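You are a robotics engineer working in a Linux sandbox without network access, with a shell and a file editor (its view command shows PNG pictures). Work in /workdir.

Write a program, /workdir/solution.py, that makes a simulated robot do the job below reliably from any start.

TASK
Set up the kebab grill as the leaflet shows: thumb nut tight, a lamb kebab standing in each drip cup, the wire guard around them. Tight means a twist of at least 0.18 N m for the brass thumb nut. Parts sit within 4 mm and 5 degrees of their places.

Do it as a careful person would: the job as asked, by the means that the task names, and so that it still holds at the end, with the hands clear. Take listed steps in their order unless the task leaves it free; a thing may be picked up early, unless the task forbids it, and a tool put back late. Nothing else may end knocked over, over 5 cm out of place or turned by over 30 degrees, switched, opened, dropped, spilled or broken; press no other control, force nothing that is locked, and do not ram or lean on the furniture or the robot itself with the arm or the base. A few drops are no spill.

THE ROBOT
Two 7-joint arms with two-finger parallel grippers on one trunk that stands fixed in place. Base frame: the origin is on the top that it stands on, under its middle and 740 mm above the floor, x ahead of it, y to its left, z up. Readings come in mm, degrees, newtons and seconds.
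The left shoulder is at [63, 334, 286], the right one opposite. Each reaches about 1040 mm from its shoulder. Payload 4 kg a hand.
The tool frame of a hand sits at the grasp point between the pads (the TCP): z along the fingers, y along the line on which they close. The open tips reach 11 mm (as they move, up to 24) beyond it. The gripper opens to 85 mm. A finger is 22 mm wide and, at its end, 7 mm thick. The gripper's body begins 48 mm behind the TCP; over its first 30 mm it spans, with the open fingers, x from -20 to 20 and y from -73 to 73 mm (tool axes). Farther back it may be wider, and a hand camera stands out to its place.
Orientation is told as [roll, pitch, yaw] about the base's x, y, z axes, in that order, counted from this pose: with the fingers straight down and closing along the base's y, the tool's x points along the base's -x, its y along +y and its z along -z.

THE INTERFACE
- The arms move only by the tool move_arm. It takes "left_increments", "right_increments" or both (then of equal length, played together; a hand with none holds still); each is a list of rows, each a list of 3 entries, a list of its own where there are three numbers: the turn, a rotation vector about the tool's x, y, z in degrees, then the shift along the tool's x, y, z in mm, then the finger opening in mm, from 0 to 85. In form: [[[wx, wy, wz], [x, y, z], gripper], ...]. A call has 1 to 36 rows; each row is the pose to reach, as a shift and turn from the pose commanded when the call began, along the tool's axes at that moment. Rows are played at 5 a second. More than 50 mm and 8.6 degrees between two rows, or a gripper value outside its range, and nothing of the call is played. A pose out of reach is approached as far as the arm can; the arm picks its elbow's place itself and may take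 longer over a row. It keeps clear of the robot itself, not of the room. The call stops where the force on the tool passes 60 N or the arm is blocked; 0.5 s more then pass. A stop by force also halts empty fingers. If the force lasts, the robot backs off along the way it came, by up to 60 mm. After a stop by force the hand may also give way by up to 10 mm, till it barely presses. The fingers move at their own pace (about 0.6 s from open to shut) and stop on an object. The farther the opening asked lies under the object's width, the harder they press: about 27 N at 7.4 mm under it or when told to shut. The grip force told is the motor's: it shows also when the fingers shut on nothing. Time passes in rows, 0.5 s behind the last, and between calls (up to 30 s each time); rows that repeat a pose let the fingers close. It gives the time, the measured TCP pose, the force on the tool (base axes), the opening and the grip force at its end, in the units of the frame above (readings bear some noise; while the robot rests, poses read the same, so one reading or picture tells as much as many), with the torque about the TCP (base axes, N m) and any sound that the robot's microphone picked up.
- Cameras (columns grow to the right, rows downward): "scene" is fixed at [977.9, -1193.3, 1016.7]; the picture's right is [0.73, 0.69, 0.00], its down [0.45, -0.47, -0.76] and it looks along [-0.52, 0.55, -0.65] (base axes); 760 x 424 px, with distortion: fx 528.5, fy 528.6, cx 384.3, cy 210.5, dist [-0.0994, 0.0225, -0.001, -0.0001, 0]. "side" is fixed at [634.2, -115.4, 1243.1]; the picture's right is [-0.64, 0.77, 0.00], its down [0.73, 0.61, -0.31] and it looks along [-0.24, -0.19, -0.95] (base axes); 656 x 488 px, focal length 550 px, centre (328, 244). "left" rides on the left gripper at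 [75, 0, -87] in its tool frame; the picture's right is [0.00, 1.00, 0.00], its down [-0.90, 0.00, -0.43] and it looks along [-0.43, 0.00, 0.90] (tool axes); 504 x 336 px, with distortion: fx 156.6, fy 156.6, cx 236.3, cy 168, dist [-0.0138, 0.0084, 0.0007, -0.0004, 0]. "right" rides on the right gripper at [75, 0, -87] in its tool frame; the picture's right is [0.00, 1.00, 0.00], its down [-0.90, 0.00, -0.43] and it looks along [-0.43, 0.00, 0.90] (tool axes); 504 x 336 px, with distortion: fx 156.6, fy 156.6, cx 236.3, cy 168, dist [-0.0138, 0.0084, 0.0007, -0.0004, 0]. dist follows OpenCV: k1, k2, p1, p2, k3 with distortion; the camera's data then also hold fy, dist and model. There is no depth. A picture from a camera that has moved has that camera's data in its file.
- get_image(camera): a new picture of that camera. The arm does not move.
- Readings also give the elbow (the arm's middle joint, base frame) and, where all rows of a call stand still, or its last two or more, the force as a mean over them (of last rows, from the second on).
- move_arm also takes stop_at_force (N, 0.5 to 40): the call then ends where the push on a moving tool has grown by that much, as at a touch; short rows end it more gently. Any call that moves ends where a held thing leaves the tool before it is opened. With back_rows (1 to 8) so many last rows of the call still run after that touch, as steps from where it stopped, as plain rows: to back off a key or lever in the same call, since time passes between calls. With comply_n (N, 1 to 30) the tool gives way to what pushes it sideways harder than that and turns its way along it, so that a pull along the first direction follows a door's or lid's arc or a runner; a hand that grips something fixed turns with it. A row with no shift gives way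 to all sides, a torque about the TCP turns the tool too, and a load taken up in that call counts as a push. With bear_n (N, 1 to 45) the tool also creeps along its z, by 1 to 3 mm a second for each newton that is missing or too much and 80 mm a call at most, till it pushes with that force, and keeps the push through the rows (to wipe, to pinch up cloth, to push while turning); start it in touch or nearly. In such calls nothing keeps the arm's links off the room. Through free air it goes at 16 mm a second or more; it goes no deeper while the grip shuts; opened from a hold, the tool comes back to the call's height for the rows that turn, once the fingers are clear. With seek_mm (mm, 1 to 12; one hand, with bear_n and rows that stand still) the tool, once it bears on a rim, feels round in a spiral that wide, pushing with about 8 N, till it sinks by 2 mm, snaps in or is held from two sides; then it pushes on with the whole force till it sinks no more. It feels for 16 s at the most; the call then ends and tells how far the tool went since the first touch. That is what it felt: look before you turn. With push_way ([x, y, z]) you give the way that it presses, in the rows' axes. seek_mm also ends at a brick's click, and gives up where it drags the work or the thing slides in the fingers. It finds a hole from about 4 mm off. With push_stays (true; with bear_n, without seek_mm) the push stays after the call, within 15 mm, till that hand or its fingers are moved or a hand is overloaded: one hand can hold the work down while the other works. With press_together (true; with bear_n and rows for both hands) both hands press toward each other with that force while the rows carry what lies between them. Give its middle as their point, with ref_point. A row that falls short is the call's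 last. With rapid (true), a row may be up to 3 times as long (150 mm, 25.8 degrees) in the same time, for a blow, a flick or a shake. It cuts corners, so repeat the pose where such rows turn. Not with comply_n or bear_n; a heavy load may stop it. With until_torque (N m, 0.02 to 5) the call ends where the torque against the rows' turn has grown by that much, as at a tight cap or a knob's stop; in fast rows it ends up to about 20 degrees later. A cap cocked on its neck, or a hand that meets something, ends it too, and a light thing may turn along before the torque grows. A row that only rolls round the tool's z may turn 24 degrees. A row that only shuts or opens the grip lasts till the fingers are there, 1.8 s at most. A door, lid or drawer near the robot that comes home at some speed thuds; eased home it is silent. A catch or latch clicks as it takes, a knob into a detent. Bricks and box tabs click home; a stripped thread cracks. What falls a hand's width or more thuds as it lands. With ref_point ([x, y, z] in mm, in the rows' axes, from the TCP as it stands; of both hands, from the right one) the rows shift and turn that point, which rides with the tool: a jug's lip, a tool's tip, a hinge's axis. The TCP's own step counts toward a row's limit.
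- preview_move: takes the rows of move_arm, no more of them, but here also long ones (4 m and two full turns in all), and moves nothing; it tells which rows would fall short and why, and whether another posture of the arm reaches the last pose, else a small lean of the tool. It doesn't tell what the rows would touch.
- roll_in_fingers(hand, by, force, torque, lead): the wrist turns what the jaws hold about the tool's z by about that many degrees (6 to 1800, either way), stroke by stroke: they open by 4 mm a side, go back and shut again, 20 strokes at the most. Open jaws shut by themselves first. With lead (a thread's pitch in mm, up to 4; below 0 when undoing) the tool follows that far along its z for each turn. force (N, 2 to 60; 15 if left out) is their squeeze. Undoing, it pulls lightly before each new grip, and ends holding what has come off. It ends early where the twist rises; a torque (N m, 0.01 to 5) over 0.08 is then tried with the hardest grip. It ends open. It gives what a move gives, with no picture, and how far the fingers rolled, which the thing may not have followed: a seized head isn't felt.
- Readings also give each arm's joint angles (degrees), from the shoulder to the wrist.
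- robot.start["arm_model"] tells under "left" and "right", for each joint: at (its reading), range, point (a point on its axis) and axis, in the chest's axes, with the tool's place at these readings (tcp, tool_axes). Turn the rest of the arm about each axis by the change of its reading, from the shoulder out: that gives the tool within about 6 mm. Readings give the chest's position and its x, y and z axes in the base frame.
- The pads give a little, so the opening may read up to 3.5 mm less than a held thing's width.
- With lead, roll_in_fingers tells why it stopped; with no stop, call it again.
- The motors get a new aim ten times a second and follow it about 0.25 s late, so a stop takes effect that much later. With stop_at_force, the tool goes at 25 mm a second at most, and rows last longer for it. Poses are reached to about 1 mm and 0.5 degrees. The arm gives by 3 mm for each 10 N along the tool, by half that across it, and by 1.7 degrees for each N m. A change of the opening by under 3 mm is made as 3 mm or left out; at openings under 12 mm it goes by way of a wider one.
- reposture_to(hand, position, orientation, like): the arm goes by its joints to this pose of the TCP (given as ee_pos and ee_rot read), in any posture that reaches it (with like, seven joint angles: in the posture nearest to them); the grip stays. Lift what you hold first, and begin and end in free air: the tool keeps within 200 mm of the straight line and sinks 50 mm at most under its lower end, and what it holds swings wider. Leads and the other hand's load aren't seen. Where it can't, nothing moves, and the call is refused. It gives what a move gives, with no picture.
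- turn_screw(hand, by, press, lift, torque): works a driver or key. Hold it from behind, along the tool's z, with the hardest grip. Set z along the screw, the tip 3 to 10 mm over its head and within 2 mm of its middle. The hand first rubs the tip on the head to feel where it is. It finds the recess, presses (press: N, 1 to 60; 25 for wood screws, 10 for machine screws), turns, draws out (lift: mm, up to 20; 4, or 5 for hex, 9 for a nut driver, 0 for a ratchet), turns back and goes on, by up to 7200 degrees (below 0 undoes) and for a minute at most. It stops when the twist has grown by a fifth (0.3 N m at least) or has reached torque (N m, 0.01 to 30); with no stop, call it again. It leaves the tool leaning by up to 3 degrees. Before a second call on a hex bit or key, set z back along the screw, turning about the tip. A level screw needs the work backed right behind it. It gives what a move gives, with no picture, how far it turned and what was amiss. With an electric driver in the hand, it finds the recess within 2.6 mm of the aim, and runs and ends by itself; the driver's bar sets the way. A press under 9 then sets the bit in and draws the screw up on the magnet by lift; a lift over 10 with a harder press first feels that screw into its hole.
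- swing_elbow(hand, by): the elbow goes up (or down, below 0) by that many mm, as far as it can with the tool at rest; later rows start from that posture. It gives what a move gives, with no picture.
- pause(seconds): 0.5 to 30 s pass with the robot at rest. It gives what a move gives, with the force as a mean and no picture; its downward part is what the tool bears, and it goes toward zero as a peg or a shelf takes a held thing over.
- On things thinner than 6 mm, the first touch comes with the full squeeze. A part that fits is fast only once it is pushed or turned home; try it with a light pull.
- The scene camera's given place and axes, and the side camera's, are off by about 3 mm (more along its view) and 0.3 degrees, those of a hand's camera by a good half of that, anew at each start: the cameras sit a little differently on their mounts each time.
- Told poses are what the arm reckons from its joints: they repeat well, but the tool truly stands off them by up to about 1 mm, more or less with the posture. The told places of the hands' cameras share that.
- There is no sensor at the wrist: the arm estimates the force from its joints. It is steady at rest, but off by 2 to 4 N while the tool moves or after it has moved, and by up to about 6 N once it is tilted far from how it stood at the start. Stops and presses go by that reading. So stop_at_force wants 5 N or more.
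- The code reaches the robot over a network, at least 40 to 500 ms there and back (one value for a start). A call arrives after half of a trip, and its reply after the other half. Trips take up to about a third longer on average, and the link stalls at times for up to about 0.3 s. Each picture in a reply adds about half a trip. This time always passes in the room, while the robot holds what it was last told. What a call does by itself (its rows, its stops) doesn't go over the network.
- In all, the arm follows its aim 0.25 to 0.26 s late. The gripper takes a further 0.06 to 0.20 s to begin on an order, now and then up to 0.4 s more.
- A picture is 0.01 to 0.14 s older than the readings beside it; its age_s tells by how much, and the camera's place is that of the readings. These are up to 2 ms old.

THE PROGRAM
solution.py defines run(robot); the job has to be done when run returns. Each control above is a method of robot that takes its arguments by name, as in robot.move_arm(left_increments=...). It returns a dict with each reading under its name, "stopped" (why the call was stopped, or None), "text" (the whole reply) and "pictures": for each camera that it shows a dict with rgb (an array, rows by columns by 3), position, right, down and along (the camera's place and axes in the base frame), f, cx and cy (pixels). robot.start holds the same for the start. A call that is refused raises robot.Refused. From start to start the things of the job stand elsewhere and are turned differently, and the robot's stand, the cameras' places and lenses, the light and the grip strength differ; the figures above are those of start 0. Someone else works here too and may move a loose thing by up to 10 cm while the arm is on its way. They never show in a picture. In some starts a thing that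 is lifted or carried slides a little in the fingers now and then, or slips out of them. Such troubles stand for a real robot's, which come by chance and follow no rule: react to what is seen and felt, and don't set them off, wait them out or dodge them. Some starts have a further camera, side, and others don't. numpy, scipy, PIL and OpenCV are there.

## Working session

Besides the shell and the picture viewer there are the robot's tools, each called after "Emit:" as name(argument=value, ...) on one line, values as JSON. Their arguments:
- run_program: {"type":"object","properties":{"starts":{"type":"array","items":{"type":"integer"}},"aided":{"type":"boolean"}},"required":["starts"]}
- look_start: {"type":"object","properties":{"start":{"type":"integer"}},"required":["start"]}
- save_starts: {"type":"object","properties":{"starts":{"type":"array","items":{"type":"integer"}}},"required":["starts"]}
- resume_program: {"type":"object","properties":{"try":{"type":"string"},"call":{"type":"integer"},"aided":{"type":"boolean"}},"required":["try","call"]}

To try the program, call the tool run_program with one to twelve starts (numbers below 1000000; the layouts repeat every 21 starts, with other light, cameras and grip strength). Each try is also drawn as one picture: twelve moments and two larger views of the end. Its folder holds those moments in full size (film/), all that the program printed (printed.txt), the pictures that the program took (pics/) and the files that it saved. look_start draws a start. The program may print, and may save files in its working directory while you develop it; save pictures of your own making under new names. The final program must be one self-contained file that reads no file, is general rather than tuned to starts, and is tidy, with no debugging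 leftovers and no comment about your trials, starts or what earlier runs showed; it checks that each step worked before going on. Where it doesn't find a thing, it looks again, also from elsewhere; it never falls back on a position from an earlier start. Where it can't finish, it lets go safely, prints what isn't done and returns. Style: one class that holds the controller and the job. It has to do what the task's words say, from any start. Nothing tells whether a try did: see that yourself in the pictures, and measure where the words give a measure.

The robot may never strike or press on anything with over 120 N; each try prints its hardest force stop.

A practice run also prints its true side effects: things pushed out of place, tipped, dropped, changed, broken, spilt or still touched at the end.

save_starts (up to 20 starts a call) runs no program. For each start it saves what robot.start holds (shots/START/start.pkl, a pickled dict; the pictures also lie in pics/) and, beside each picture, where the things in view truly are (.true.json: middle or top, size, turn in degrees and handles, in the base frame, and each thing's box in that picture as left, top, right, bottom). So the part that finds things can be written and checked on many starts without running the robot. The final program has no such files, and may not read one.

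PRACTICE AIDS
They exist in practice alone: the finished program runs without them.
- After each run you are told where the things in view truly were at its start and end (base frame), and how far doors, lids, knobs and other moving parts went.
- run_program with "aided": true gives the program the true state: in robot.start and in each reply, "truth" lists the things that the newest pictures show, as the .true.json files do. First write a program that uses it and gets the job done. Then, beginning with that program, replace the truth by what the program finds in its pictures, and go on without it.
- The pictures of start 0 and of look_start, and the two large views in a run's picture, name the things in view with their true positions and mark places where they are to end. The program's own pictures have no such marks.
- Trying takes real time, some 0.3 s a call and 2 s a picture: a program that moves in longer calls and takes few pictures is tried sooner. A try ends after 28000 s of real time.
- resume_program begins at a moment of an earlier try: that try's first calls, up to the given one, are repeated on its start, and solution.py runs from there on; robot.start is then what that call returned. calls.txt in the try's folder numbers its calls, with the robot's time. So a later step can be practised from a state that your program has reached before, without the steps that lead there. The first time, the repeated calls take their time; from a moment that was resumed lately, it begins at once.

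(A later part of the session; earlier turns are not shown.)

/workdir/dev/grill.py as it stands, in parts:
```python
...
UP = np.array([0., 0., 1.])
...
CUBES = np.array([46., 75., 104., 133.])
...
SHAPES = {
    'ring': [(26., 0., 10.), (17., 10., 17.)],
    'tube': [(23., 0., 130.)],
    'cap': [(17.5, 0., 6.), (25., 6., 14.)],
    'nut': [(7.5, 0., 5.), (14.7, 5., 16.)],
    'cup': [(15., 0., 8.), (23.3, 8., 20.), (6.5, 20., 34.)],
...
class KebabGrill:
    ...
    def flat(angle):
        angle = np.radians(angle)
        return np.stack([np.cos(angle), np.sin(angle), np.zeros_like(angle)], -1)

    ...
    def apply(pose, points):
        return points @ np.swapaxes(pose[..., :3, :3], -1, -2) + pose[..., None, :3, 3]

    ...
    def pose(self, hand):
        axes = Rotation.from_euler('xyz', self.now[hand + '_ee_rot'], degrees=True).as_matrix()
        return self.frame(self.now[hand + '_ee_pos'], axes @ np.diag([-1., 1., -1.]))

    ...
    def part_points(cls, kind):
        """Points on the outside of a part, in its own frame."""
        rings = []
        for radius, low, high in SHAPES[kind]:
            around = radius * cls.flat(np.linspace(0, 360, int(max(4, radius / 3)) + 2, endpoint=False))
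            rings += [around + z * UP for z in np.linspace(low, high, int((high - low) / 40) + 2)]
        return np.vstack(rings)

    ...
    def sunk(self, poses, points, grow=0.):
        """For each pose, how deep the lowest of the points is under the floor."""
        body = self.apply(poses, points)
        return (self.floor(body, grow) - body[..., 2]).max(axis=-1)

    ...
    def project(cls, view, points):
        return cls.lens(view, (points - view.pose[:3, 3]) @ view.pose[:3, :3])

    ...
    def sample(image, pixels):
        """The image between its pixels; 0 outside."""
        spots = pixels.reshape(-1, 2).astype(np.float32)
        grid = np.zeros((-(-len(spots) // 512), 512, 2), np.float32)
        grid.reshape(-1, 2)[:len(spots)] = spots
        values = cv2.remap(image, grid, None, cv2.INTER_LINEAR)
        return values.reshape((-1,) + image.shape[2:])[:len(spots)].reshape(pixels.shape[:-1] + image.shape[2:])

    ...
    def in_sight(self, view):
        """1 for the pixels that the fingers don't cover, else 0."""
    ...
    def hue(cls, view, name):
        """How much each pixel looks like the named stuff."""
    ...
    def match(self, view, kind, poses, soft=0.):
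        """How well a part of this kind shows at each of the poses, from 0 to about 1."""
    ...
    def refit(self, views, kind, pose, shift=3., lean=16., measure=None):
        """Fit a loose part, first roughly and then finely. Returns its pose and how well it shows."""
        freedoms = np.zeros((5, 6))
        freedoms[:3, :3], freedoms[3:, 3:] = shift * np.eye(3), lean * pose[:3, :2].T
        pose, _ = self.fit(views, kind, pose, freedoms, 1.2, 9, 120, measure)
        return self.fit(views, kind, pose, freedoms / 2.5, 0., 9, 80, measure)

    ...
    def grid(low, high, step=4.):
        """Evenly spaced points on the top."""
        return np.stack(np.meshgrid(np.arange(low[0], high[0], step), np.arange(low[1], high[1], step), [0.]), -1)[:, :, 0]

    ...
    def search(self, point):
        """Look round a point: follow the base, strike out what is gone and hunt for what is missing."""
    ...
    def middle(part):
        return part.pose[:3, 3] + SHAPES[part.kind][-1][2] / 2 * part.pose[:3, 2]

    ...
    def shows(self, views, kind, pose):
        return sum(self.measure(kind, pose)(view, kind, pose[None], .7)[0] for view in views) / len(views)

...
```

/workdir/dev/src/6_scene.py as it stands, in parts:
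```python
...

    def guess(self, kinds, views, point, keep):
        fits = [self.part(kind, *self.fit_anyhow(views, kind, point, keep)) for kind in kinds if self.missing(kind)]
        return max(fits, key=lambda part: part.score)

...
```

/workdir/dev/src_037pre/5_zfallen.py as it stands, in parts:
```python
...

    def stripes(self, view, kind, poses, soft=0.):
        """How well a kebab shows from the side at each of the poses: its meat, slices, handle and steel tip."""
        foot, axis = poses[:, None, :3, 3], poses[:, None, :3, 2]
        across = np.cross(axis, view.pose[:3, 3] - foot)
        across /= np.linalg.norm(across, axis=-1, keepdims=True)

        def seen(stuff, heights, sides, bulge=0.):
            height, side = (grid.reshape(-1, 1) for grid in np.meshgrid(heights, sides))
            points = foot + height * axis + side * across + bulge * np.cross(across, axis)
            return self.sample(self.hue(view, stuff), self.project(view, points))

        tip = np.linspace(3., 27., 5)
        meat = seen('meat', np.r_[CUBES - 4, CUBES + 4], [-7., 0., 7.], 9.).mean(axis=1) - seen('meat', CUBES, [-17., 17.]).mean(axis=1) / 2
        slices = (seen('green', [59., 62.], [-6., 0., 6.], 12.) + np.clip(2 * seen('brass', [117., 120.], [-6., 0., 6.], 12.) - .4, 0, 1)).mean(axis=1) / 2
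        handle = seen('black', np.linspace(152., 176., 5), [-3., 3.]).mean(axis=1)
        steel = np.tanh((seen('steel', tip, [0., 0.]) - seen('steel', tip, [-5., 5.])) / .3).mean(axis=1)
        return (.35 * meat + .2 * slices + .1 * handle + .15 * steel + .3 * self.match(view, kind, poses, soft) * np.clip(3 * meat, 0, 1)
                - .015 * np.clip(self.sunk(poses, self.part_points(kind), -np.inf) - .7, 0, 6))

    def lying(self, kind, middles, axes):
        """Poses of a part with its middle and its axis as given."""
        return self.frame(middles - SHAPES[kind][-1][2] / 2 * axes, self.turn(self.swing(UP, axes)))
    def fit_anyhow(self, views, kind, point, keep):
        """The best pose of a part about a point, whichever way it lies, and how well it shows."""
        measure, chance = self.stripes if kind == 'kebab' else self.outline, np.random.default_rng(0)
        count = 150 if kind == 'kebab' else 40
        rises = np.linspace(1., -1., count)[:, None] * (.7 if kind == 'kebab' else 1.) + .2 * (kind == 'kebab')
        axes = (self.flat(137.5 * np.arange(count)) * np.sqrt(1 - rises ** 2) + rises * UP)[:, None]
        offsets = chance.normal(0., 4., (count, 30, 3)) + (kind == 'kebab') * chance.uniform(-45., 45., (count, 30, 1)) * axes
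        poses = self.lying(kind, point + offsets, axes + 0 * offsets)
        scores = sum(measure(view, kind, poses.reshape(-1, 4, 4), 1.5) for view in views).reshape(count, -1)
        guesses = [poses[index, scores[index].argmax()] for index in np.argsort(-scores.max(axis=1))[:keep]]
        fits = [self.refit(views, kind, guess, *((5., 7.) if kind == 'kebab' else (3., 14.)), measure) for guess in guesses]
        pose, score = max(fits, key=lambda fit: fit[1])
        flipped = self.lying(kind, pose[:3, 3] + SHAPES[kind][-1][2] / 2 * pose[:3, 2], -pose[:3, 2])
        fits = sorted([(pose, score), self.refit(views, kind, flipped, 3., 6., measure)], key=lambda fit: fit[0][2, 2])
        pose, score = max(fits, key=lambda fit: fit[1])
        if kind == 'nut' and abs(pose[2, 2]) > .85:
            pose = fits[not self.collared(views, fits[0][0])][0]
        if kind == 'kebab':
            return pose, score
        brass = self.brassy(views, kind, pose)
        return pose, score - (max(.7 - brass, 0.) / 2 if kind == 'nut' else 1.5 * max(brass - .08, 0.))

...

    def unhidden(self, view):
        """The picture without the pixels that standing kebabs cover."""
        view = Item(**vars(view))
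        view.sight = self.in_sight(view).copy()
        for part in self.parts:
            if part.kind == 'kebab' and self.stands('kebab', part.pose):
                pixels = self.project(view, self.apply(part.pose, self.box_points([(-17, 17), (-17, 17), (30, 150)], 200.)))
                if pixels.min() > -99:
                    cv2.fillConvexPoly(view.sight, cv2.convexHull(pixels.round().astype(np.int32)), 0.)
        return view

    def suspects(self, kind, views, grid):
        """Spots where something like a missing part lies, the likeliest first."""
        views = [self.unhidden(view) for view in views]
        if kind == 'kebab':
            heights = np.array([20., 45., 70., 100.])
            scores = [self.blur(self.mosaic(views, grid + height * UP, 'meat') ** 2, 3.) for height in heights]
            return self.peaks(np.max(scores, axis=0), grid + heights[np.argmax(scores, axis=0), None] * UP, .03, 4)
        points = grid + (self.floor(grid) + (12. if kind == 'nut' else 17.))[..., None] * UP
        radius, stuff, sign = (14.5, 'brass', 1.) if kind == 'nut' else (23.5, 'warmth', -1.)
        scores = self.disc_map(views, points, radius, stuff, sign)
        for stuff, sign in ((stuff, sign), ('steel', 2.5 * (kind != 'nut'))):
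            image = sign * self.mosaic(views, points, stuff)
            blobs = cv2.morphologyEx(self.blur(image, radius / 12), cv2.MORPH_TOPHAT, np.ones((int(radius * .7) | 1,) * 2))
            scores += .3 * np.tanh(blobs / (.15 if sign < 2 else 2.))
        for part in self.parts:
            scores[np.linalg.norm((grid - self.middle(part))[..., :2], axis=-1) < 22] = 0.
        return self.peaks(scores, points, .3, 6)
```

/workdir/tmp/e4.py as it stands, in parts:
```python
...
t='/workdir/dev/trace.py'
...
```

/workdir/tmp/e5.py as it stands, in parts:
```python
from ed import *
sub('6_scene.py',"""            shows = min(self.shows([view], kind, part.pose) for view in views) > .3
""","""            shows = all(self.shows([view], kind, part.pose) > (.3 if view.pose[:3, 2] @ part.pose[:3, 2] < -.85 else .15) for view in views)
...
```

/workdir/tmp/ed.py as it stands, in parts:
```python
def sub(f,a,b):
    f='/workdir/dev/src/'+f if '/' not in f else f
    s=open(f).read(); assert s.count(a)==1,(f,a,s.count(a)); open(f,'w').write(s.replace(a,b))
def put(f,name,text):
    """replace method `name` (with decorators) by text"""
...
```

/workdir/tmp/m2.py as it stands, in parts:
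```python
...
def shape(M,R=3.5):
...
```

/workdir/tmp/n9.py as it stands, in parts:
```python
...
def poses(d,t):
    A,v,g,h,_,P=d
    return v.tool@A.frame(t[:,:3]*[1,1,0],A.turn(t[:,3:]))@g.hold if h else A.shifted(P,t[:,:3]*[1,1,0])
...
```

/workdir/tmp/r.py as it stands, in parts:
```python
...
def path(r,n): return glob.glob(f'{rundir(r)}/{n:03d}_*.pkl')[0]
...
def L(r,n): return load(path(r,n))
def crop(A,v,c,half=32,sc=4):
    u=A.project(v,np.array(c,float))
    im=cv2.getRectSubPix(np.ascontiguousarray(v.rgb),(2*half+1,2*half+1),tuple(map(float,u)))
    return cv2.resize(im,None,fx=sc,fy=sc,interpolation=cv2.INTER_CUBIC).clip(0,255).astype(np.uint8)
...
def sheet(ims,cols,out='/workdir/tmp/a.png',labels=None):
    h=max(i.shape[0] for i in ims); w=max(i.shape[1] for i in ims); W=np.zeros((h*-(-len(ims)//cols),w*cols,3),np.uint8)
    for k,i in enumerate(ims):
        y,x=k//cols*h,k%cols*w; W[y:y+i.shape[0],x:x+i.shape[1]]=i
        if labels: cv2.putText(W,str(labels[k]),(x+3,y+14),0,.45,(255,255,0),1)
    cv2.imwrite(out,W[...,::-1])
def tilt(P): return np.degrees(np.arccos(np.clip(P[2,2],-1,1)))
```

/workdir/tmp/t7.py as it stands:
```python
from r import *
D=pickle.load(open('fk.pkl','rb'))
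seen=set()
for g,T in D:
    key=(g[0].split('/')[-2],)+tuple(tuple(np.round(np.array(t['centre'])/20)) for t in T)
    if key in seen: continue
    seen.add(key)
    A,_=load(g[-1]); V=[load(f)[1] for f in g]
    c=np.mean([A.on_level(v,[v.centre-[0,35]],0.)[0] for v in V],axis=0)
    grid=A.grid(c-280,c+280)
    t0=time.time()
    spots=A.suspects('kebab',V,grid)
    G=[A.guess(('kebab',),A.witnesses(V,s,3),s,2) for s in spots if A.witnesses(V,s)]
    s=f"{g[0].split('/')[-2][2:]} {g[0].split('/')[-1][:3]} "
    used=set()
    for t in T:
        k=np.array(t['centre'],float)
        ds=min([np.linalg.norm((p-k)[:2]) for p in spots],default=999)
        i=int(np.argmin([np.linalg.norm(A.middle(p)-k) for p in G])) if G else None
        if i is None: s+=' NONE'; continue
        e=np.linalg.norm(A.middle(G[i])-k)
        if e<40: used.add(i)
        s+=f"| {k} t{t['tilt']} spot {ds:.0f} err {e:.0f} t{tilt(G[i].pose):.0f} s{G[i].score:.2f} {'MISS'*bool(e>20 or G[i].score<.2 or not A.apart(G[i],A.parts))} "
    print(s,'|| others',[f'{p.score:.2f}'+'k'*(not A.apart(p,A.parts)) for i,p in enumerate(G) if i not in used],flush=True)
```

View /workdir/tmp/a.png

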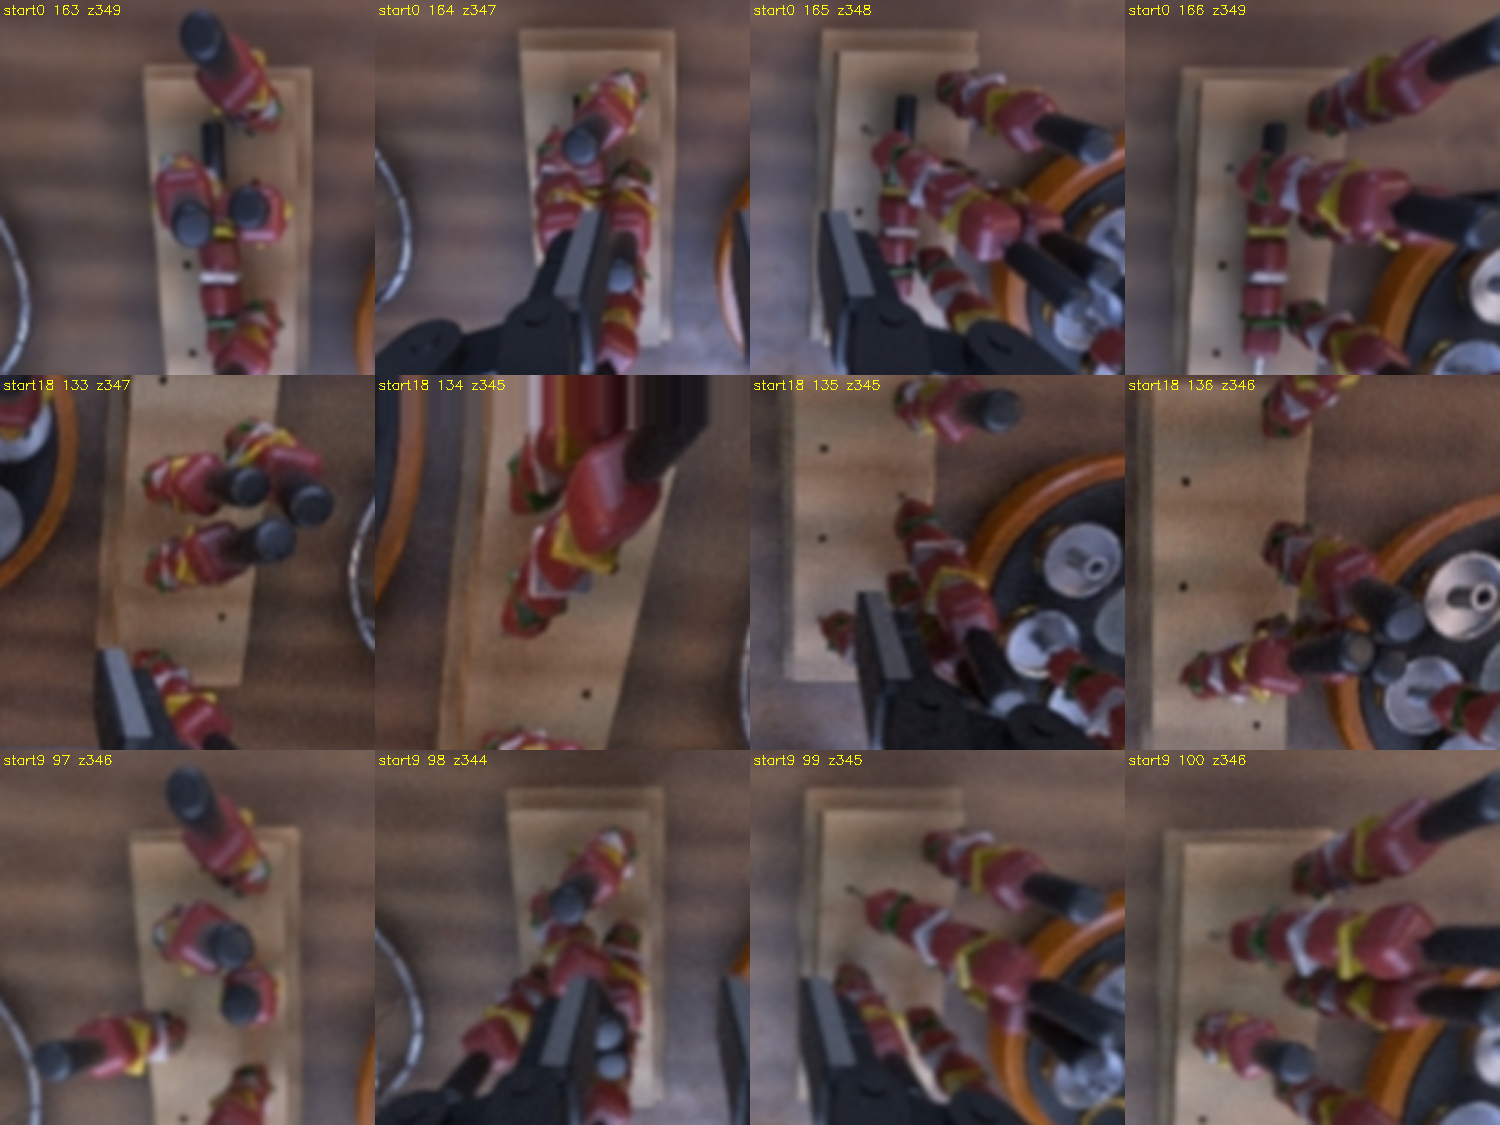

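```bash
cd /workdir/tmp; cat > e6.py <<'EOF'
from ed import *
put('5_zfallen.py','unhidden','''
    def unhidden(self, view):
        """The picture with the known kebabs blotted out."""
        blots = np.zeros(view.rgb.shape[:2], np.uint8)
        for part in self.parts:
            for radius, low, high in SHAPES['kebab'][1:] * (part.kind == 'kebab'):
                around = (radius + 2.5) * self.flat(np.arange(0., 360., 30.))
                pixels = self.project(view, self.apply(part.pose, np.r_[around + low * UP, around + (high + 2) * UP]))
                if np.sum(pixels[:, 0] > -99) > 12:
                    cv2.fillConvexPoly(blots, cv2.convexHull(pixels[pixels[:, 0] > -99].round().astype(np.int32)), 1)
        return Item(**{name: getattr(view, name) for name in ('camera', 'pose', 'focal', 'centre', 'dist')},
                    rgb=np.where(blots[..., None], np.median(view.rgb, axis=(0, 1)), view.rgb),
                    sight=self.in_sight(view) * (1 - cv2.dilate(blots, np.ones((3, 3)))))
''')
sub('5_zfallen.py','''        count = 150 if kind == 'kebab' else 40
        rises = np.linspace(1., -1., count)[:, None] * (.7 if kind == 'kebab' else 1.) + .2 * (kind == 'kebab')
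''','''        count, lowest, scatter = (240, -.5, 6.) if kind == 'kebab' else (40, -1., 4.)
        rises = np.linspace(1., lowest, count)[:, None]
''')
sub('5_zfallen.py',"chance.normal(0., 4., (count, 30, 3))","chance.normal(0., scatter, (count, 30, 3))")
sub('5_zfallen.py',"heights = np.array([20., 45., 70., 100.])","heights = np.array([20., 45., 70., 100., 130.])")
sub('6_scene.py','''    def guess(self, kinds, views, point, keep):
''','''    def guess(self, kinds, views, point, keep):
        views = [self.unhidden(view) for view in views] if kinds == ('kebab',) else views
''')
EOF
python e6.py; cd ..; python dev/build.py; cd tmp; sed -i 's/A.witnesses(V,s,3),s,2)/A.witnesses(V,s,4),s,3)/' t7.py; time python t7.py
```

```text
5_start19 118 | [377.  39.  12.] t90 spot 37 err 2 t91 s0.66   || others ['0.20']
5_start19 134 | [207. -93.  58.] t51 spot 19 err 3 t50 s0.42  | [ 153. -292.  134.] t33 spot 10 err 9 t28 s0.30   || others ['0.22', '0.42']
5_start19 153 | [208. -93.  53.] t55 spot 34 err 2 t54 s0.50   || others ['0.51', '0.29']
5_start19 212 | [ 121. -261.   34.] t109 spot 44 err 32 t69 s0.22 MISS  || others ['0.34']
5_start19 230 | [ 120. -261.   34.] t109 spot 41 err 8 t108 s0.25  | [ 422. -158.   12.] t90 spot 16 err 1 t88 s0.72   || others []
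5_start19 244 | [ 389. -516.   22.] t90 spot 16 err 3 t90 s0.61   || others ['0.52', '0.40']
5_start19 272 | [ 121. -262.   12.] t90 spot 17 err 4 t90 s0.34  | [  75. -254.   29.] t105 spot 44 err 49 t90 s0.34 MISS  || others ['0.28']
5_start19 300 | [  75. -257.   29.] t105 spot 100 err 98 t90 s0.60 MISS  || others ['0.60']
5_start5 123 | [304. 308.  25.] t102 spot 21 err 1 t102 s0.59   || others ['0.59']
5_start5 143 | [ 280. -170.   23.] t90 spot 16 err 2 t90 s0.62   || others []
6_start0 106 | [ 110. -419.   15.] t93 spot 44 err 4 t94 s0.39   || others ['0.12', '0.12k']
6_start0 116 | [ 340. -533.   23.] t90 spot 12 err 4 t92 s0.59   || others ['0.43', '0.31', '0.39']
6_start0 132 | [337.  61.  23.] t101 spot 37 err 2 t101 s0.50   || others ['0.49']
6_start0 143 | [ 290. -531.   23.] t90 spot 18 err 4 t91 s0.60   || others ['0.29', '0.38', '0.59']
6_start0 163  NONE || others []
6_start0 169  NONE || others []
6_start0 195 | [329. -50. 113.] t22 spot 35 err 82 t94 s0.27 MISS | [ 114. -170.   13.] t90 spot 213 err 205 t94 s0.27 MISS  || others ['0.27']
6_start0 216 | [ 102. -215.   13.] t90 spot 46 err 2 t92 s0.33  | [323. -56. 111.] t27 spot 7 err 72 t47 s0.29 MISS | [ 110. -166.   13.] t90 spot 39 err 2 t91 s0.41   || others ['0.29']
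6_start0 225 | [323. -56. 111.] t27 spot 5 err 9 t32 s0.24  | [ 110. -166.   13.] t90 spot 243 err 263 t32 s0.24 MISS  || others []
6_start0 240 | [ 102. -215.   13.] t90 spot 46 err 1 t90 s0.45  | [ 108. -159.   13.] t90 spot 14 err 1 t90 s0.56   || others ['0.57']
6_start18 095 | [ 362. -134.   37.] t110 spot 5 err 1 t111 s0.45   || others []
6_start18 106 | [ 305. -559.   23.] t90 spot 41 err 4 t90 s0.55   || others ['0.48', '0.43', '0.38']
6_start18 133 | [304. -83. 116.] t14 spot 7 err 3 t13 s0.29   || others []
6_start18 174 | [ 441. -180.   13.] t90 spot 37 err 1 t91 s0.53  | [ 152. -345.   41.] t114 spot 19 err 41 t95 s0.19 MISS  || others ['0.19', '0.58', '0.28']
6_start18 185 | [ 309. -458.   23.] t90 spot 17 err 3 t89 s0.64  | [ 152. -345.   41.] t114 spot 8 err 2 t115 s0.49   || others ['0.26']
6_start18 205 | [ 256. -508.   23.] t90 spot 215 err 231 t61 s0.22 MISS  || others ['0.26', '0.22', '0.22', '0.23']
6_start3 115 | [112. 377.  39.] t112 spot 38 err 1 t112 s0.36   || others []
6_start8 123 | [ 414. -240.   24.] t101 spot 38 err 1 t101 s0.62   || others ['0.56']
6_start8 143 | [ 376. -369.   40.] t113 spot 35 err 0 t113 s0.44   || others []
6_start8 157 | [ 349. -168.   52.] t94 spot 38 err 2 t94 s0.59  | [ 376. -370.   40.] t113 spot 34 err 1 t113 s0.44   || others []
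6_start9 097 | [ 346. -109.  115.] t21 spot 7 err 10 t14 s0.28   || others []
6_start9 139 | [ 187. -304.   68.] t92 spot 75 err 125 t89 s0.37 MISS | [  81. -264.   37.] t110 spot 103 err 134 t90 s0.37 MISS  || others ['0.37', '0.44', '0.37']
6_start9 208  NONE || others []
real	2m0.381s
user	1m59.398s
sys	0m1.987s
```

```bash
cd /workdir/tmp; cat > e7.py <<'EOF'
from ed import *
put('5_zfallen.py','stripes','''
    def stripes(self, view, kind, poses, soft=0.):
        """How well a kebab shows from the side at each of the poses: its meat, slices, handle and steel tip."""
        foot, axis = poses[:, None, :3, 3], poses[:, None, :3, 2]
        across = np.cross(axis, view.pose[:3, 3] - foot)
        across /= np.linalg.norm(across, axis=-1, keepdims=True)

        def seen(stuff, heights, sides, bulge=0.):
            height, side = (grid.reshape(-1, 1) for grid in np.meshgrid(heights, sides))
            points = foot + height * axis + side * across + bulge * np.cross(across, axis)
            return self.sample(self.hue(view, stuff) if stuff else self.in_sight(view), self.project(view, points))

        tip, cubes = np.linspace(3., 27., 5), (np.r_[CUBES - 4, CUBES + 4], [-7., 0., 7.], 9.)
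        gain = 1 / (.4 + .6 * seen(None, *cubes).mean(axis=1))
        meat = gain * (seen('meat', *cubes).mean(axis=1) - seen('meat', CUBES, [-17., 17.]).mean(axis=1) / 2)
        slices = (seen('green', [59., 62.], [-6., 0., 6.], 12.) + np.clip(2 * seen('brass', [117., 120.], [-6., 0., 6.], 12.) - .4, 0, 1)).mean(axis=1) / 2
        handle = seen('black', np.linspace(152., 176., 5), [-3., 3.]).mean(axis=1)
        steel = np.tanh((seen('steel', tip, [0., 0.]) - seen('steel', tip, [-5., 5.])) / .3).mean(axis=1)
        return (.35 * meat + .2 * gain * slices + .1 * handle + .15 * steel + .3 * self.match(view, kind, poses, soft) * np.clip(3 * meat, 0, 1)
                - .015 * np.clip(self.sunk(poses, self.part_points(kind), -np.inf) - .7, 0, 6))
''')
EOF
python e7.py; cd ..; python dev/build.py; cd tmp; sed -i "s/\[f'{p.score:.2f}'+/[f'{A.middle(p).round()}{p.score:.2f}'+/" t7.py; time python t7.py | cut -c1-250; python - <<'EOF'
from r import *
A,v=L('036_start0',166)
for p in A.parts:
    if p.kind=='kebab': print(p.pose[:3,3],tilt(p.pose),p.placed)
print([ (t['centre'],t['tilt']) for t in v.truth if t['name']=='lamb kebab'])
EOF
```

```text
5_start19 118 | [377.  39.  12.] t90 spot 37 err 2 t91 s0.68   || others ['[369.  -0. 122.]0.22']
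5_start19 134 | [207. -93.  58.] t51 spot 19 err 3 t50 s0.42  | [ 153. -292.  134.] t33 spot 10 err 11 t26 s0.33   || others ['[ 146. -318.  111.]0.22', '[207. -91.  59.]0.42']
5_start19 153 | [208. -93.  53.] t55 spot 34 err 2 t54 s0.50   || others ['[ 321. -124.   14.]0.52', '[323. -82. 103.]0.29']
5_start19 212 | [ 121. -261.   34.] t109 spot 44 err 30 t62 s0.28 MISS  || others ['[ 147. -215.   91.]0.39']
5_start19 230 | [ 120. -261.   34.] t109 spot 41 err 8 t108 s0.27  | [ 422. -158.   12.] t90 spot 16 err 1 t88 s0.72   || others []
5_start19 244 | [ 389. -516.   22.] t90 spot 16 err 3 t90 s0.61   || others ['[ 170. -701.  148.]0.55', '[ 172. -782.  131.]0.40']
5_start19 272 | [ 121. -262.   12.] t90 spot 17 err 4 t90 s0.35  | [  75. -254.   29.] t105 spot 44 err 49 t90 s0.35 MISS  || others ['[ 128. -228.   40.]0.30']
5_start19 300 | [  75. -257.   29.] t105 spot 100 err 98 t90 s0.60 MISS  || others ['[  31. -171.   12.]0.60']
5_start5 123 | [304. 308.  25.] t102 spot 21 err 1 t102 s0.59   || others ['[303. 308.  24.]0.59']
5_start5 143 | [ 280. -170.   23.] t90 spot 16 err 2 t90 s0.62   || others []
6_start0 106 | [ 110. -419.   15.] t93 spot 44 err 4 t94 s0.39   || others ['[332. -84.  51.]0.12', '[310. -98.  99.]0.13k']
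6_start0 116 | [ 340. -533.   23.] t90 spot 12 err 4 t92 s0.59   || others ['[ 117. -779.  103.]0.43', '[ 150. -768.  152.]0.30', '[ 240. -851.   86.]0.39']
6_start0 132 | [337.  61.  23.] t101 spot 37 err 2 t101 s0.50   || others ['[335.  61.  25.]0.50']
6_start0 143 | [ 290. -531.   23.] t90 spot 18 err 4 t91 s0.60   || others ['[ 138. -783.  138.]0.29', '[ 229. -849.   87.]0.38', '[ 289. -531.   19.]0.59']
6_start0 163  NONE || others []
6_start0 169  NONE || others []
6_start0 195 | [329. -50. 113.] t22 spot 35 err 83 t93 s0.33 MISS | [ 114. -170.   13.] t90 spot 213 err 205 t93 s0.33 MISS  || others ['[282. -57.  46.]0.33']
6_start0 216 | [ 102. -215.   13.] t90 spot 46 err 2 t91 s0.33  | [323. -56. 111.] t27 spot 7 err 71 t47 s0.29 MISS | [ 110. -166.   13.] t90 spot 39 err 2 t91 s0.41   || others ['[287. -80. 167.]0.29']
6_start0 225 | [323. -56. 111.] t27 spot 5 err 9 t32 s0.27  | [ 110. -166.   13.] t90 spot 243 err 263 t32 s0.27 MISS  || others []
6_start0 240 | [ 102. -215.   13.] t90 spot 46 err 1 t90 s0.45  | [ 108. -159.   13.] t90 spot 14 err 1 t90 s0.56   || others ['[ 107. -158.   13.]0.57']
6_start18 095 | [ 362. -134.   37.] t110 spot 5 err 1 t111 s0.46   || others []
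6_start18 106 | [ 305. -559.   23.] t90 spot 41 err 4 t90 s0.55   || others ['[ 128. -836.  100.]0.48', '[ 118. -752.  130.]0.43', '[ 245. -852.   87.]0.38']
6_start18 133 | [304. -83. 116.] t14 spot 7 err 3 t13 s0.29   || others []
6_start18 174 | [ 441. -180.   13.] t90 spot 37 err 1 t90 s0.53  | [ 152. -345.   41.] t114 spot 19 err 41 t94 s0.19 MISS  || others ['[ 170. -374.   18.]0.19', '[ 440. -179.   12.]0.58', '[260. -45. 111.]0.29']
6_start18 185 | [ 309. -458.   23.] t90 spot 17 err 3 t89 s0.64  | [ 152. -345.   41.] t114 spot 8 err 2 t115 s0.49   || others ['[ 137. -734.  135.]0.26']
6_start18 205 | [ 256. -508.   23.] t90 spot 215 err 231 t61 s0.22 MISS  || others ['[ 151. -776.  128.]0.26', '[ 285. -289.   90.]0.22', '[ 287. -252.   60.]0.22', '[ 298. -259.   61.]0.23']
6_start3 115 | [112. 377.  39.] t112 spot 38 err 1 t112 s0.36   || others []
6_start8 123 | [ 414. -240.   24.] t101 spot 38 err 1 t101 s0.62   || others ['[ 413. -241.   25.]0.56']
6_start8 143 | [ 376. -369.   40.] t113 spot 35 err 1 t113 s0.46   || others []
6_start8 157 | [ 349. -168.   52.] t94 spot 38 err 3 t94 s0.60  | [ 376. -370.   40.] t113 spot 34 err 1 t113 s0.46   || others []
6_start9 097 | [ 346. -109.  115.] t21 spot 7 err 8 t18 s0.29   || others []
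6_start9 139 | [ 187. -304.   68.] t92 spot 75 err 125 t90 s0.40 MISS | [  81. -264.   37.] t110 spot 103 err 134 t90 s0.40 MISS  || others ['[ 117. -391.   12.]0.40', '[ 348. -113.  116.]0.44', '[ 117. -391.   12.]0.40']
6_start9 208  NONE || others []
[321.  -83.1  10. ] 0.0 False
[380.1 -78.2  10. ] 0.0 False
[260.8 -78.3  10. ] 0.0 False
[199.5 -56.8  48.7] 92.51939817291556 False
[ 182.5 -220.1   58. ] 2.3565284433083535 True
[ 229.  -183.5   58. ] 0.5953448877644044 True
[([382.0, -79.0, 100.0], 3), ([327.0, -85.0, 100.0], 3), ([263.0, -79.0, 100.0], 3), ([186.0, -219.0, 148.0], 3), ([339.0, -51.0, 115.0], 18), ([230.0, -180.0, 148.0], 4)]
real	1m56.773s
user	1m54.510s
sys	0m3.463s
```

```bash
cd /workdir/tmp; cat > e8.py <<'EOF'
from ed import *
sub('5_zfallen.py','''        return (.35 * meat + .2 * gain * slices + .1 * handle + .15 * steel + .3 * self.match(view, kind, poses, soft) * np.clip(3 * meat, 0, 1)
                - .015 * np.clip(self.sunk(poses, self.part_points(kind), -np.inf) - .7, 0, 6))''','''        sunk, aloft = self.sunk(poses, self.part_points(kind), -np.inf), -self.sunk(poses, self.part_points(kind), 15.)
        return (.35 * meat + .2 * gain * slices + .1 * handle + .15 * steel + .3 * self.match(view, kind, poses, soft) * np.clip(3 * meat, 0, 1)
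                - .015 * np.clip(sunk - .7, 0, 6) - .008 * np.clip(aloft - 20, 0, 40))''')
EOF
python e8.py; cd ..; python dev/build.py; cd tmp; time python t7.py | cut -c1-250 | grep -E "244|116|143|106|185|205|097|133|134"; python - <<'EOF'
from r import *
ims=[L('036_start18',n)[1].rgb.astype(np.uint8) for n in (106,107,108,109)]
sheet(ims,2)
EOF
```

```text
5_start19 134 | [207. -93.  58.] t51 spot 19 err 3 t50 s0.42  | [ 153. -292.  134.] t33 spot 10 err 5 t40 s0.33   || others ['[ 145. -332.   89.]0.20', '[207. -91.  59.]0.42']
5_start19 244 | [ 389. -516.   22.] t90 spot 16 err 3 t90 s0.61   || others ['[ 154. -747.  110.]0.16', '[ 160. -817.   92.]0.23']
5_start5 143 | [ 280. -170.   23.] t90 spot 16 err 2 t90 s0.62   || others []
6_start0 106 | [ 110. -419.   15.] t93 spot 44 err 4 t94 s0.39   || others ['[332. -84.  51.]0.12', '[ 314. -117.   88.]0.13']
6_start0 116 | [ 340. -533.   23.] t90 spot 12 err 4 t92 s0.59   || others ['[ 127. -761.  109.]0.21', '[ 115. -827.   92.]0.22', '[ 240. -852.   85.]0.39']
6_start0 143 | [ 290. -531.   23.] t90 spot 18 err 4 t91 s0.60   || others ['[ 109. -829.   90.]0.27', '[ 229. -849.   86.]0.38', '[ 289. -531.   19.]0.59']
6_start0 195 | [329. -50. 113.] t22 spot 35 err 83 t93 s0.33 MISS | [ 114. -170.   13.] t90 spot 213 err 205 t93 s0.33 MISS  || others ['[282. -57.  46.]0.33']
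6_start18 095 | [ 362. -134.   37.] t110 spot 5 err 1 t111 s0.46   || others []
6_start18 106 | [ 305. -559.   23.] t90 spot 41 err 4 t90 s0.55   || others ['[ 124. -868.   73.]0.53', '[ 113. -772.  109.]0.21', '[ 245. -851.   84.]0.39']
6_start18 133 | [304. -83. 116.] t14 spot 7 err 3 t13 s0.29   || others []
6_start18 185 | [ 309. -458.   23.] t90 spot 17 err 3 t89 s0.64  | [ 152. -345.   41.] t114 spot 8 err 2 t115 s0.49   || others ['[ 141. -738.  108.]0.09']
6_start18 205 | [ 256. -508.   23.] t90 spot 215 err 201 t120 s0.23 MISS  || others ['[ 105. -792.   88.]0.19', '[ 285. -289.   90.]0.22', '[ 286. -312.   56.]0.23k', '[ 298. -259.   61.]0.23']
6_start8 143 | [ 376. -369.   40.] t113 spot 35 err 1 t113 s0.46   || others []
6_start9 097 | [ 346. -109.  115.] t21 spot 7 err 8 t18 s0.29   || others []
6_start9 139 | [ 187. -304.   68.] t92 spot 75 err 125 t90 s0.40 MISS | [  81. -264.   37.] t110 spot 103 err 134 t90 s0.40 MISS  || others ['[ 117. -391.   12.]0.40', '[ 348. -113.  116.]0.44', '[ 117. -391.   12.]0.40']
real	1m51.295s
user	1m49.397s
sys	0m3.071s
```

View /workdir/tmp/a.png

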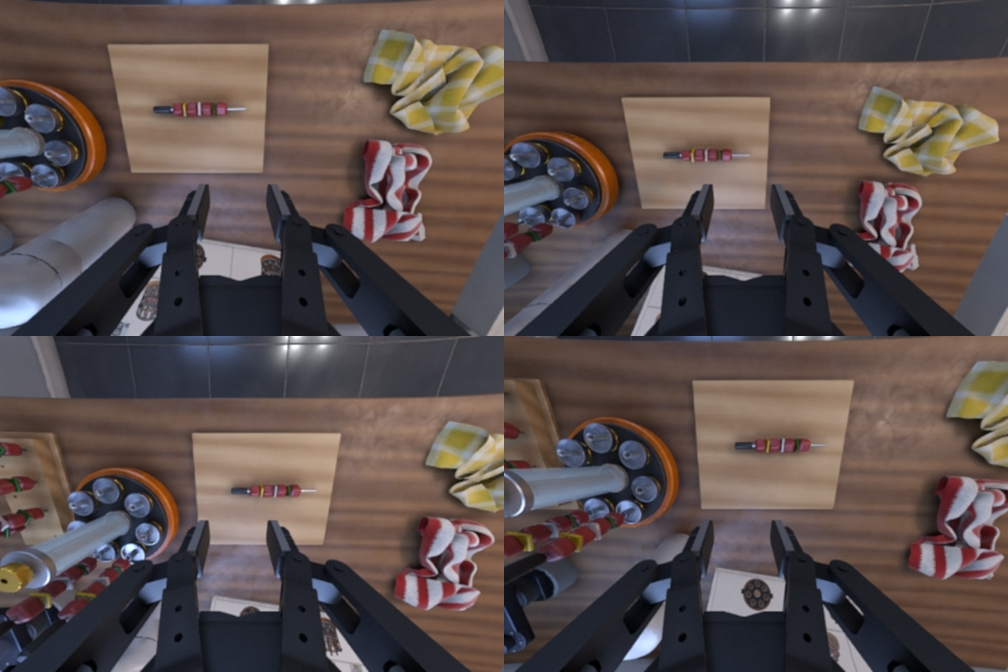

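```bash
cd /workdir/tmp; cat > t9.py <<'EOF'
from r import *
import re
def terms(self,view,poses):
    foot, axis = poses[:, None, :3, 3], poses[:, None, :3, 2]
    across = np.cross(axis, view.pose[:3, 3] - foot); across /= np.linalg.norm(across, axis=-1, keepdims=True)
    def seen(stuff, heights, sides, bulge=0.):
        height, side = (grid.reshape(-1, 1) for grid in np.meshgrid(heights, sides))
        points = foot + height * axis + side * across + bulge * np.cross(across, axis)
        return self.sample(self.hue(view, stuff) if stuff else self.in_sight(view), self.project(view, points))
    tip, cubes = np.linspace(3., 27., 5), (np.r_[CUBES - 4, CUBES + 4], [-7., 0., 7.], 9.)
    return [seen(None,*cubes).mean(),seen('meat',*cubes).mean(),seen('meat', CUBES, [-17., 17.]).mean(),seen('green', [59., 62.], [-6., 0., 6.], 12.).mean(),np.clip(2 * seen('brass', [117., 120.], [-6., 0., 6.], 12.) - .4, 0, 1).mean(),
      seen('black', np.linspace(152., 176., 5), [-3., 3.]).mean(),np.tanh((seen('steel', tip, [0., 0.]) - seen('steel', tip, [-5., 5.])) / .3).mean(),self.match(view,'kebab',poses,0.)[0]]
rows=[]
for d in sorted(glob.glob('/workdir/runs/03[5-6]_*')):
    seen=set()
    for l in open(d+'/log.txt'):
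        m=re.search(r'anyhow \[(\d+), (\d+), (\d+)\] kebab.*mid \[(.*)\] (\S+)',l)
        if not m or 'inspect' not in path(d,int(m[1])): continue
        mid=np.array(m[4].split(),float); key=tuple((mid/40).round())
        if key in seen: continue
        seen.add(key)
        V=[L(d,int(m[i]))[1] for i in (1,2,3)]; A,_=L(d,int(m[3])); pt=A.middle(A.parts[-1]); A.parts=A.parts[:-1]
        A.missing=lambda k:True
        p=A.guess(('kebab',),V,pt,5)
        T=[t for v in V for t in v.truth or [] if t['name']=='lamb kebab']
        e=min([np.linalg.norm(np.array(t['centre'])-A.middle(p)) for t in T],default=999)
        print(d[-9:],m[1],A.middle(p).round(),'t%3.0f'%tilt(p.pose),'err %3.0f'%e,'old',m[5],'new %.2f'%p.score,(100*np.mean([terms(A,A.unhidden(v),p.pose[None]) for v in V],axis=0)).round(),flush=True)
EOF
time python t9.py
```

```text
5_start19 123 [378.  40.  12.] t 90 err   1 old 0.59 new 0.59 [100.  49.   0.  50.  50.  98.  65.  42.]
5_start19 139 [207. -91.  59.] t 51 err   3 old 0.49 new 0.43 [93. 41.  0. 27. 66. 61. 33. 24.]
5_start19 142 [ 155. -295.  133.] t 32 err   1 old 0.59 new 0.53 [ 69.  43.   0.   0.  56. 100.  13.  51.]
5_start19 161 [ 321. -124.   13.] t 90 err  97 old 0.59 new 0.53 [83. 51.  0. 54. 35. 76. 66. 24.]
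5_start19 171 [ 397. -520.   20.] t 90 err 317 old 0.60 new 0.60 [100.  50.   0.  40.  67.  97.  74.  37.]
5_start19 189 [219. -70. 131.] t 23 err  54 old 0.26 new 0.20 [80. 14.  1.  0. 25. 78. 28.  1.]
5_start19 192 [209. -92.  53.] t 56 err   2 old 0.51 new 0.50 [98. 47.  0. 23. 66. 84. 44. 32.]
5_start19 219 [ 120. -365.   12.] t 90 err   2 old 0.57 new 0.52 [88. 55.  0.  6. 50. 80. 53. 33.]
5_start19 222 [ 126. -256.   52.] t121 err  20 old 0.30 new 0.29 [74. 24.  0. 18. 30. 72. 46. -3.]
5_start19 236 [ 422. -158.   12.] t 90 err   0 old 0.63 new 0.64 [99. 60.  0. 36. 67. 93. 98. 29.]
5_start19 239 [ 122. -258.   34.] t109 err   4 old 0.32 new 0.33 [100.  25.   0.  16.  51.  61.  68.   8.]
5_start19 253 [ 126. -844.   53.] t116 err 422 old 0.12 new 0.12 [100.   0.   0.   0.   3.  97.  10. -12.]
5_start19 256 [ 149. -285.   61.] t 57 err  47 old 0.16 new 0.18 [74.  8.  4.  0. 24. 67. 28. 19.]
5_start19 259 [ 239. -782.  101.] t 27 err 315 old 0.09 new 0.07 [100.   0.   0.   0.   1.  57.   9.   1.]
5_start19 280 [  -7. -226.   13.] t 91 err  88 old 0.53 new 0.54 [100.  36.   0.  49.  39.  96.  80.  42.]
5_start19 289 [  31. -173.   12.] t 90 err  97 old 0.57 new 0.56 [100.  40.   0.  54.  48.  90.  70.  45.]
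5_start19 292 [  78. -256.   28.] t104 err   3 old 0.46 new 0.57 [100.  30.   1.  44.  36.  97.  99.  54.]
5_start19 324 [ 405. -134.   12.] t 90 err 232 old 0.65 new 0.65 [100.  61.   0.  54.  44.  99.  99.  30.]
5_start19 327 [ 138. -265.   42.] t 68 err  34 old 0.23 new 0.22 [85. 19.  2.  0. 20. 44. 34. 16.]
5_start19 345 [ 173. -289.   39.] t 88 err  64 old 0.23 new 0.17 [48.  0.  0.  0. 22. 88. 33.  0.]
5_start19 348 [ 210. -230.  125.] t173 err  55 old 0.21 new 0.24 [83. 22.  6.  0. 11. 33. 49. 23.]
5_start19 382 [ 163. -321.   61.] t114 err  87 old 0.23 new 0.16 [63.  2.  0.  0. 50. 55. 18.  3.]
5_start19 385 [ 198. -281.   15.] t 88 err  79 old 0.17 new 0.15 [100.   0.   0.   0.   2.  89.  40. -12.]
5_start19 397 [  96. -247.   68.] t 57 err  45 old 0.26 new 0.24 [74.  4.  3.  0. 48. 66. 72.  7.]
5_start19 412 [ 145. -271.   38.] t 85 err  37 old 0.24 new 0.22 [41.  7.  2.  0.  8. 71. 58. 17.]
5_start19 415 [ 170. -214.  112.] t122 err  72 old 0.20 new 0.13 [39.  0.  0.  0.  0. 85. 29. 10.]
5_start19 427 [ 141. -296.   56.] t 77 err  59 old 0.28 new 0.25 [60.  9.  3.  4. 32. 83. 48. 12.]
5_start19 430 [ 214. -201.   86.] t121 err  66 old 0.34 new 0.18 [42.  5.  1.  0.  0. 88. 33.  5.]
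5_start19 445 [ 205. -230.  133.] t 10 err  53 old 0.22 new 0.24 [49. 11.  0.  5. 19. 78. 35.  4.]
35_start5 127 [303. 307.  24.] t102 err   1 old 0.59 new 0.59 [100.  39.   0.  56.  47.  98.  95.  37.]
35_start5 150 [ 279. -169.   21.] t 91 err   2 old 0.72 new 0.72 [100.  64.   0.  45.  58.  99.  86.  56.]
36_start0 85 [ 261. -117.  131.] t 44 err  49 old 0.19 new 0.16 [78.  0.  0.  0. 12. 72. 54. -0.]
36_start0 88 [291.  -2.  29.] t 97 err  76 old 0.15 new 0.16 [67.  0.  0.  0.  0. 70. 57.  9.]
36_start0 103 [290. -54.  45.] t 92 err  62 old 0.48 new 0.43 [63. 30.  0. 54. 16. 50. 91. 12.]
36_start0 111 [ 109. -418.   14.] t 93 err   1 old 0.58 new 0.58 [100.  49.   0.  32.  50.  99.  90.  31.]
36_start0 121 [ 340. -532.   21.] t 91 err   2 old 0.58 new 0.58 [100.  44.   0.  42.  60.  99.  73.  37.]
36_start0 138 [336.  61.  22.] t101 err   1 old 0.49 new 0.49 [100.  27.   0.  67.  30.  93.  95.  26.]
36_start0 151 [ 290. -532.   21.] t 91 err   2 old 0.64 new 0.65 [100.  49.   0.  39.  65. 100.  76.  52.]
36_start0 181 [409. -97. 136.] t 16 err  47 old 0.20 new 0.13 [60.  0.  0.  0.  0. 80. 31. -3.]
36_start0 184 [395.  -8.  48.] t 62 err  93 old 0.17 new 0.15 [92.  2.  0.  0.  0. 71. 48. -1.]
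36_start0 222 [ 102. -214.   12.] t 90 err   2 old 0.53 new 0.53 [100.  34.   0.  44.  26.  97.  93.  41.]
36_start0 232 [ 143. -223.   64.] t 59 err  66 old 0.29 new 0.19 [56.  3.  0.  2. 17. 56. 58.  7.]
36_start0 235 [ 290. -106.   77.] t118 err  47 old 0.21 new 0.18 [65.  0.  0.  0. 40. 94. 26. -8.]
6_start18 101 [ 363. -134.   33.] t109 err   4 old 0.52 new 0.52 [96. 50.  1. 49. 48. 99. 39. 29.]
6_start18 111 [ 305. -559.   22.] t 91 err   2 old 0.64 new 0.64 [100.  49.   0.  48.  57.  99.  71.  52.]
6_start18 146 [300. -76. 118.] t 14 err   8 old 0.21 new 0.26 [79. 15.  1.  3. 17. 81. 29. 30.]
6_start18 156 [287. -68. 133.] t 24 err  27 old 0.27 new 0.24 [46. 13.  4.  0.  7. 88. 22. 15.]
6_start18 180 [ 441. -179.   12.] t 90 err   1 old 0.58 new 0.57 [100.  39.   0.  63.  38.  96.  99.  29.]
6_start18 192 [ 309. -458.   21.] t 91 err   2 old 0.67 new 0.66 [100.  47.   0.  60.  45. 100.  86.  54.]
6_start18 195 [ 152. -345.   41.] t113 err   0 old 0.52 new 0.49 [100.  45.   0.  35.  42.  86.  60.  27.]
36_start3 120 [155. 365.  81.] t 29 err  62 old 0.24 new 0.25 [100.  21.   1.  29.   0.  52.  30.  19.]
36_start3 123 [236. 124.  96.] t130 err  67 old 0.26 new 0.13 [83.  0.  0.  0.  0. 78. 33.  3.]
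36_start3 138 [  46. -478.   79.] t 49 err 606 old 0.16 new 0.12 [100.  16.   1.   0.   1.  42.   7.   7.]
36_start3 141 [ 169. -478.   88.] t 25 err 578 old 0.18 new 0.19 [100.  32.   0.   0.   1.  57.  -5.  13.]
36_start3 144 [258. 123.  96.] t 57 err  61 old 0.20 new 0.16 [79.  0.  0.  0. 21. 57. 52.  2.]
36_start3 147 [133. 157.  97.] t162 err  64 old 0.21 new 0.16 [78.  0.  0.  6.  4. 79. 49. -9.]
36_start3 159 [277. 187. 111.] t 51 err  51 old 0.20 new 0.14 [55.  0.  0.  0.  0. 85. 38. -2.]
36_start3 162 [171. 193. 126.] t 36 err  34 old 0.19 new 0.15 [66.  0.  0.  0.  0. 66. 59. -1.]
36_start3 165 [132. 120. 127.] t 50 err  22 old 0.20 new 0.15 [27.  0.  0.  0. 11. 65. 44. -5.]
36_start3 177 [125. 190.  61.] t113 err 106 old 0.22 new 0.17 [62.  0.  0.  0. 37. 57. 44.  2.]
36_start3 180 [151. 350.  75.] t 34 err  61 old 0.19 new 0.25 [100.  18.   4.  27.  19.  69.  44.   9.]
36_start3 187 [ 129. -581.   51.] t120 err 690 old 0.38 new 0.38 [100.  45.   3.   0.   0.  34.  25.  52.]
36_start3 190 [ 222. -513.   28.] t 88 err 618 old 0.23 new 0.26 [100.  19.   0.   0.   0.  92.  55.  15.]
36_start3 193 [  41. -568.   12.] t 15 err 703 old 0.34 new 0.41 [100.  58.   1.   0.   0. 100.  46.  42.]
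36_start3 202 [  33. -574.   74.] t 35 err 701 old 0.33 new 0.30 [100.  49.   4.   0.   0.  53.  27.  14.]
36_start3 205 [  57. -620.   34.] t107 err 745 old 0.26 new 0.26 [100.  44.  13.   0.   0.  21.  22.  26.]
36_start3 208 [ 123. -575.   39.] t 71 err 686 old 0.29 new 0.31 [96. 45.  6.  0.  0. 68. 49.  5.]
36_start3 211 [  19. -630.   56.] t113 err 761 old 0.28 new 0.28 [94. 45.  6.  0.  0. 41. 17. 22.]
36_start3 229 [   9. -623.   51.] t117 err 758 old 0.26 new 0.29 [96. 47.  3.  0.  0. 67. 18. 13.]
36_start8 132 [ 415. -241.   21.] t100 err   3 old 0.58 new 0.58 [99. 44.  1. 66. 33. 98. 83. 34.]
36_start8 165 [ 349. -167.   50.] t 93 err   2 old 0.62 new 0.62 [100.  38.   0.  68.  48.  94.  99.  48.]
36_start8 176 [ 375. -369.   40.] t113 err   1 old 0.53 new 0.53 [100.  43.   0.  52.  42.  84.  74.  34.]
36_start9 88 [308. -75.  52.] t105 err  49 old 0.17 new 0.10 [50.  0.  0.  0.  0. 48. 34.  4.]
36_start9 110 [ 308. -170.   66.] t109 err  50 old 0.26 new 0.21 [ 67.   0.   0.   0.  60. 100.  21. -17.]
36_start9 113 [ 330. -173.   77.] t102 err  44 old 0.18 new 0.18 [71.  5.  0.  0. 47. 86.  1. -0.]
36_start9 116 [336. -87.  34.] t 72 err  77 old 0.15 new 0.14 [86.  6.  0.  0. 15. 70. 19. -0.]
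36_start9 152 [ 153. -401.   77.] t 44 err 103 old 0.32 new 0.24 [77. 19.  0.  0. 38. 52. 39.  8.]
36_start9 158 [ 254. -159.   75.] t117 err  35 old 0.14 new 0.15 [51.  0.  0.  0. 36. 83. 10. -6.]
36_start9 161 [ 259. -149.   99.] t108 err  14 old 0.17 new 0.15 [52.  0.  0.  0. 31. 76. 22. -1.]
36_start9 178 [ 116. -391.   13.] t 91 err 125 old 0.60 new 0.59 [ 85.  49.   0.   3.  50. 100.  62.  49.]
36_start9 197 [ 185. -307.   66.] t 91 err   4 old 0.34 new 0.33 [100.  17.   1.  34.  27.  95.  36.  35.]
real	2m41.863s
user	2m36.557s
sys	0m6.371s
```

```bash
cd /workdir/tmp; cat > t10.py <<'EOF'
from r import *
ims=[]
for run,n in (('036_start3',120),('036_start18',146)):
    V=[L(run,n+i)[1] for i in range(3)]; A,_=L(run,n+2); r=A.parts[-1]; A.parts=A.parts[:-1]
    B=[A.unhidden(v) for v in V]
    print(A.middle(r),tilt(r.pose),A.shows(B,'kebab',r.pose)); p,s=A.refit(B,'kebab',r.pose,5.,7.,A.stripes); print(p[:3,3]+90*p[:3,2],tilt(p),s)
    ims+=[crop(A,v,A.middle(r),60,2) for v in V]+[crop(A,v,A.middle(r),60,2) for v in B]
sheet(ims,6)
EOF
python t10.py
```

```text
[155.5 364.   88.3] 158.72579326802722 0.11351475679664962
[153.2 362.6  86.7] 161.56725277839234 0.16653047837064547
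[304.6 -74.   93.9] 87.34272067370713 -0.15126053868651576
[302.6 -69.3  91. ] 76.39662773142827 0.0924817075330461
```

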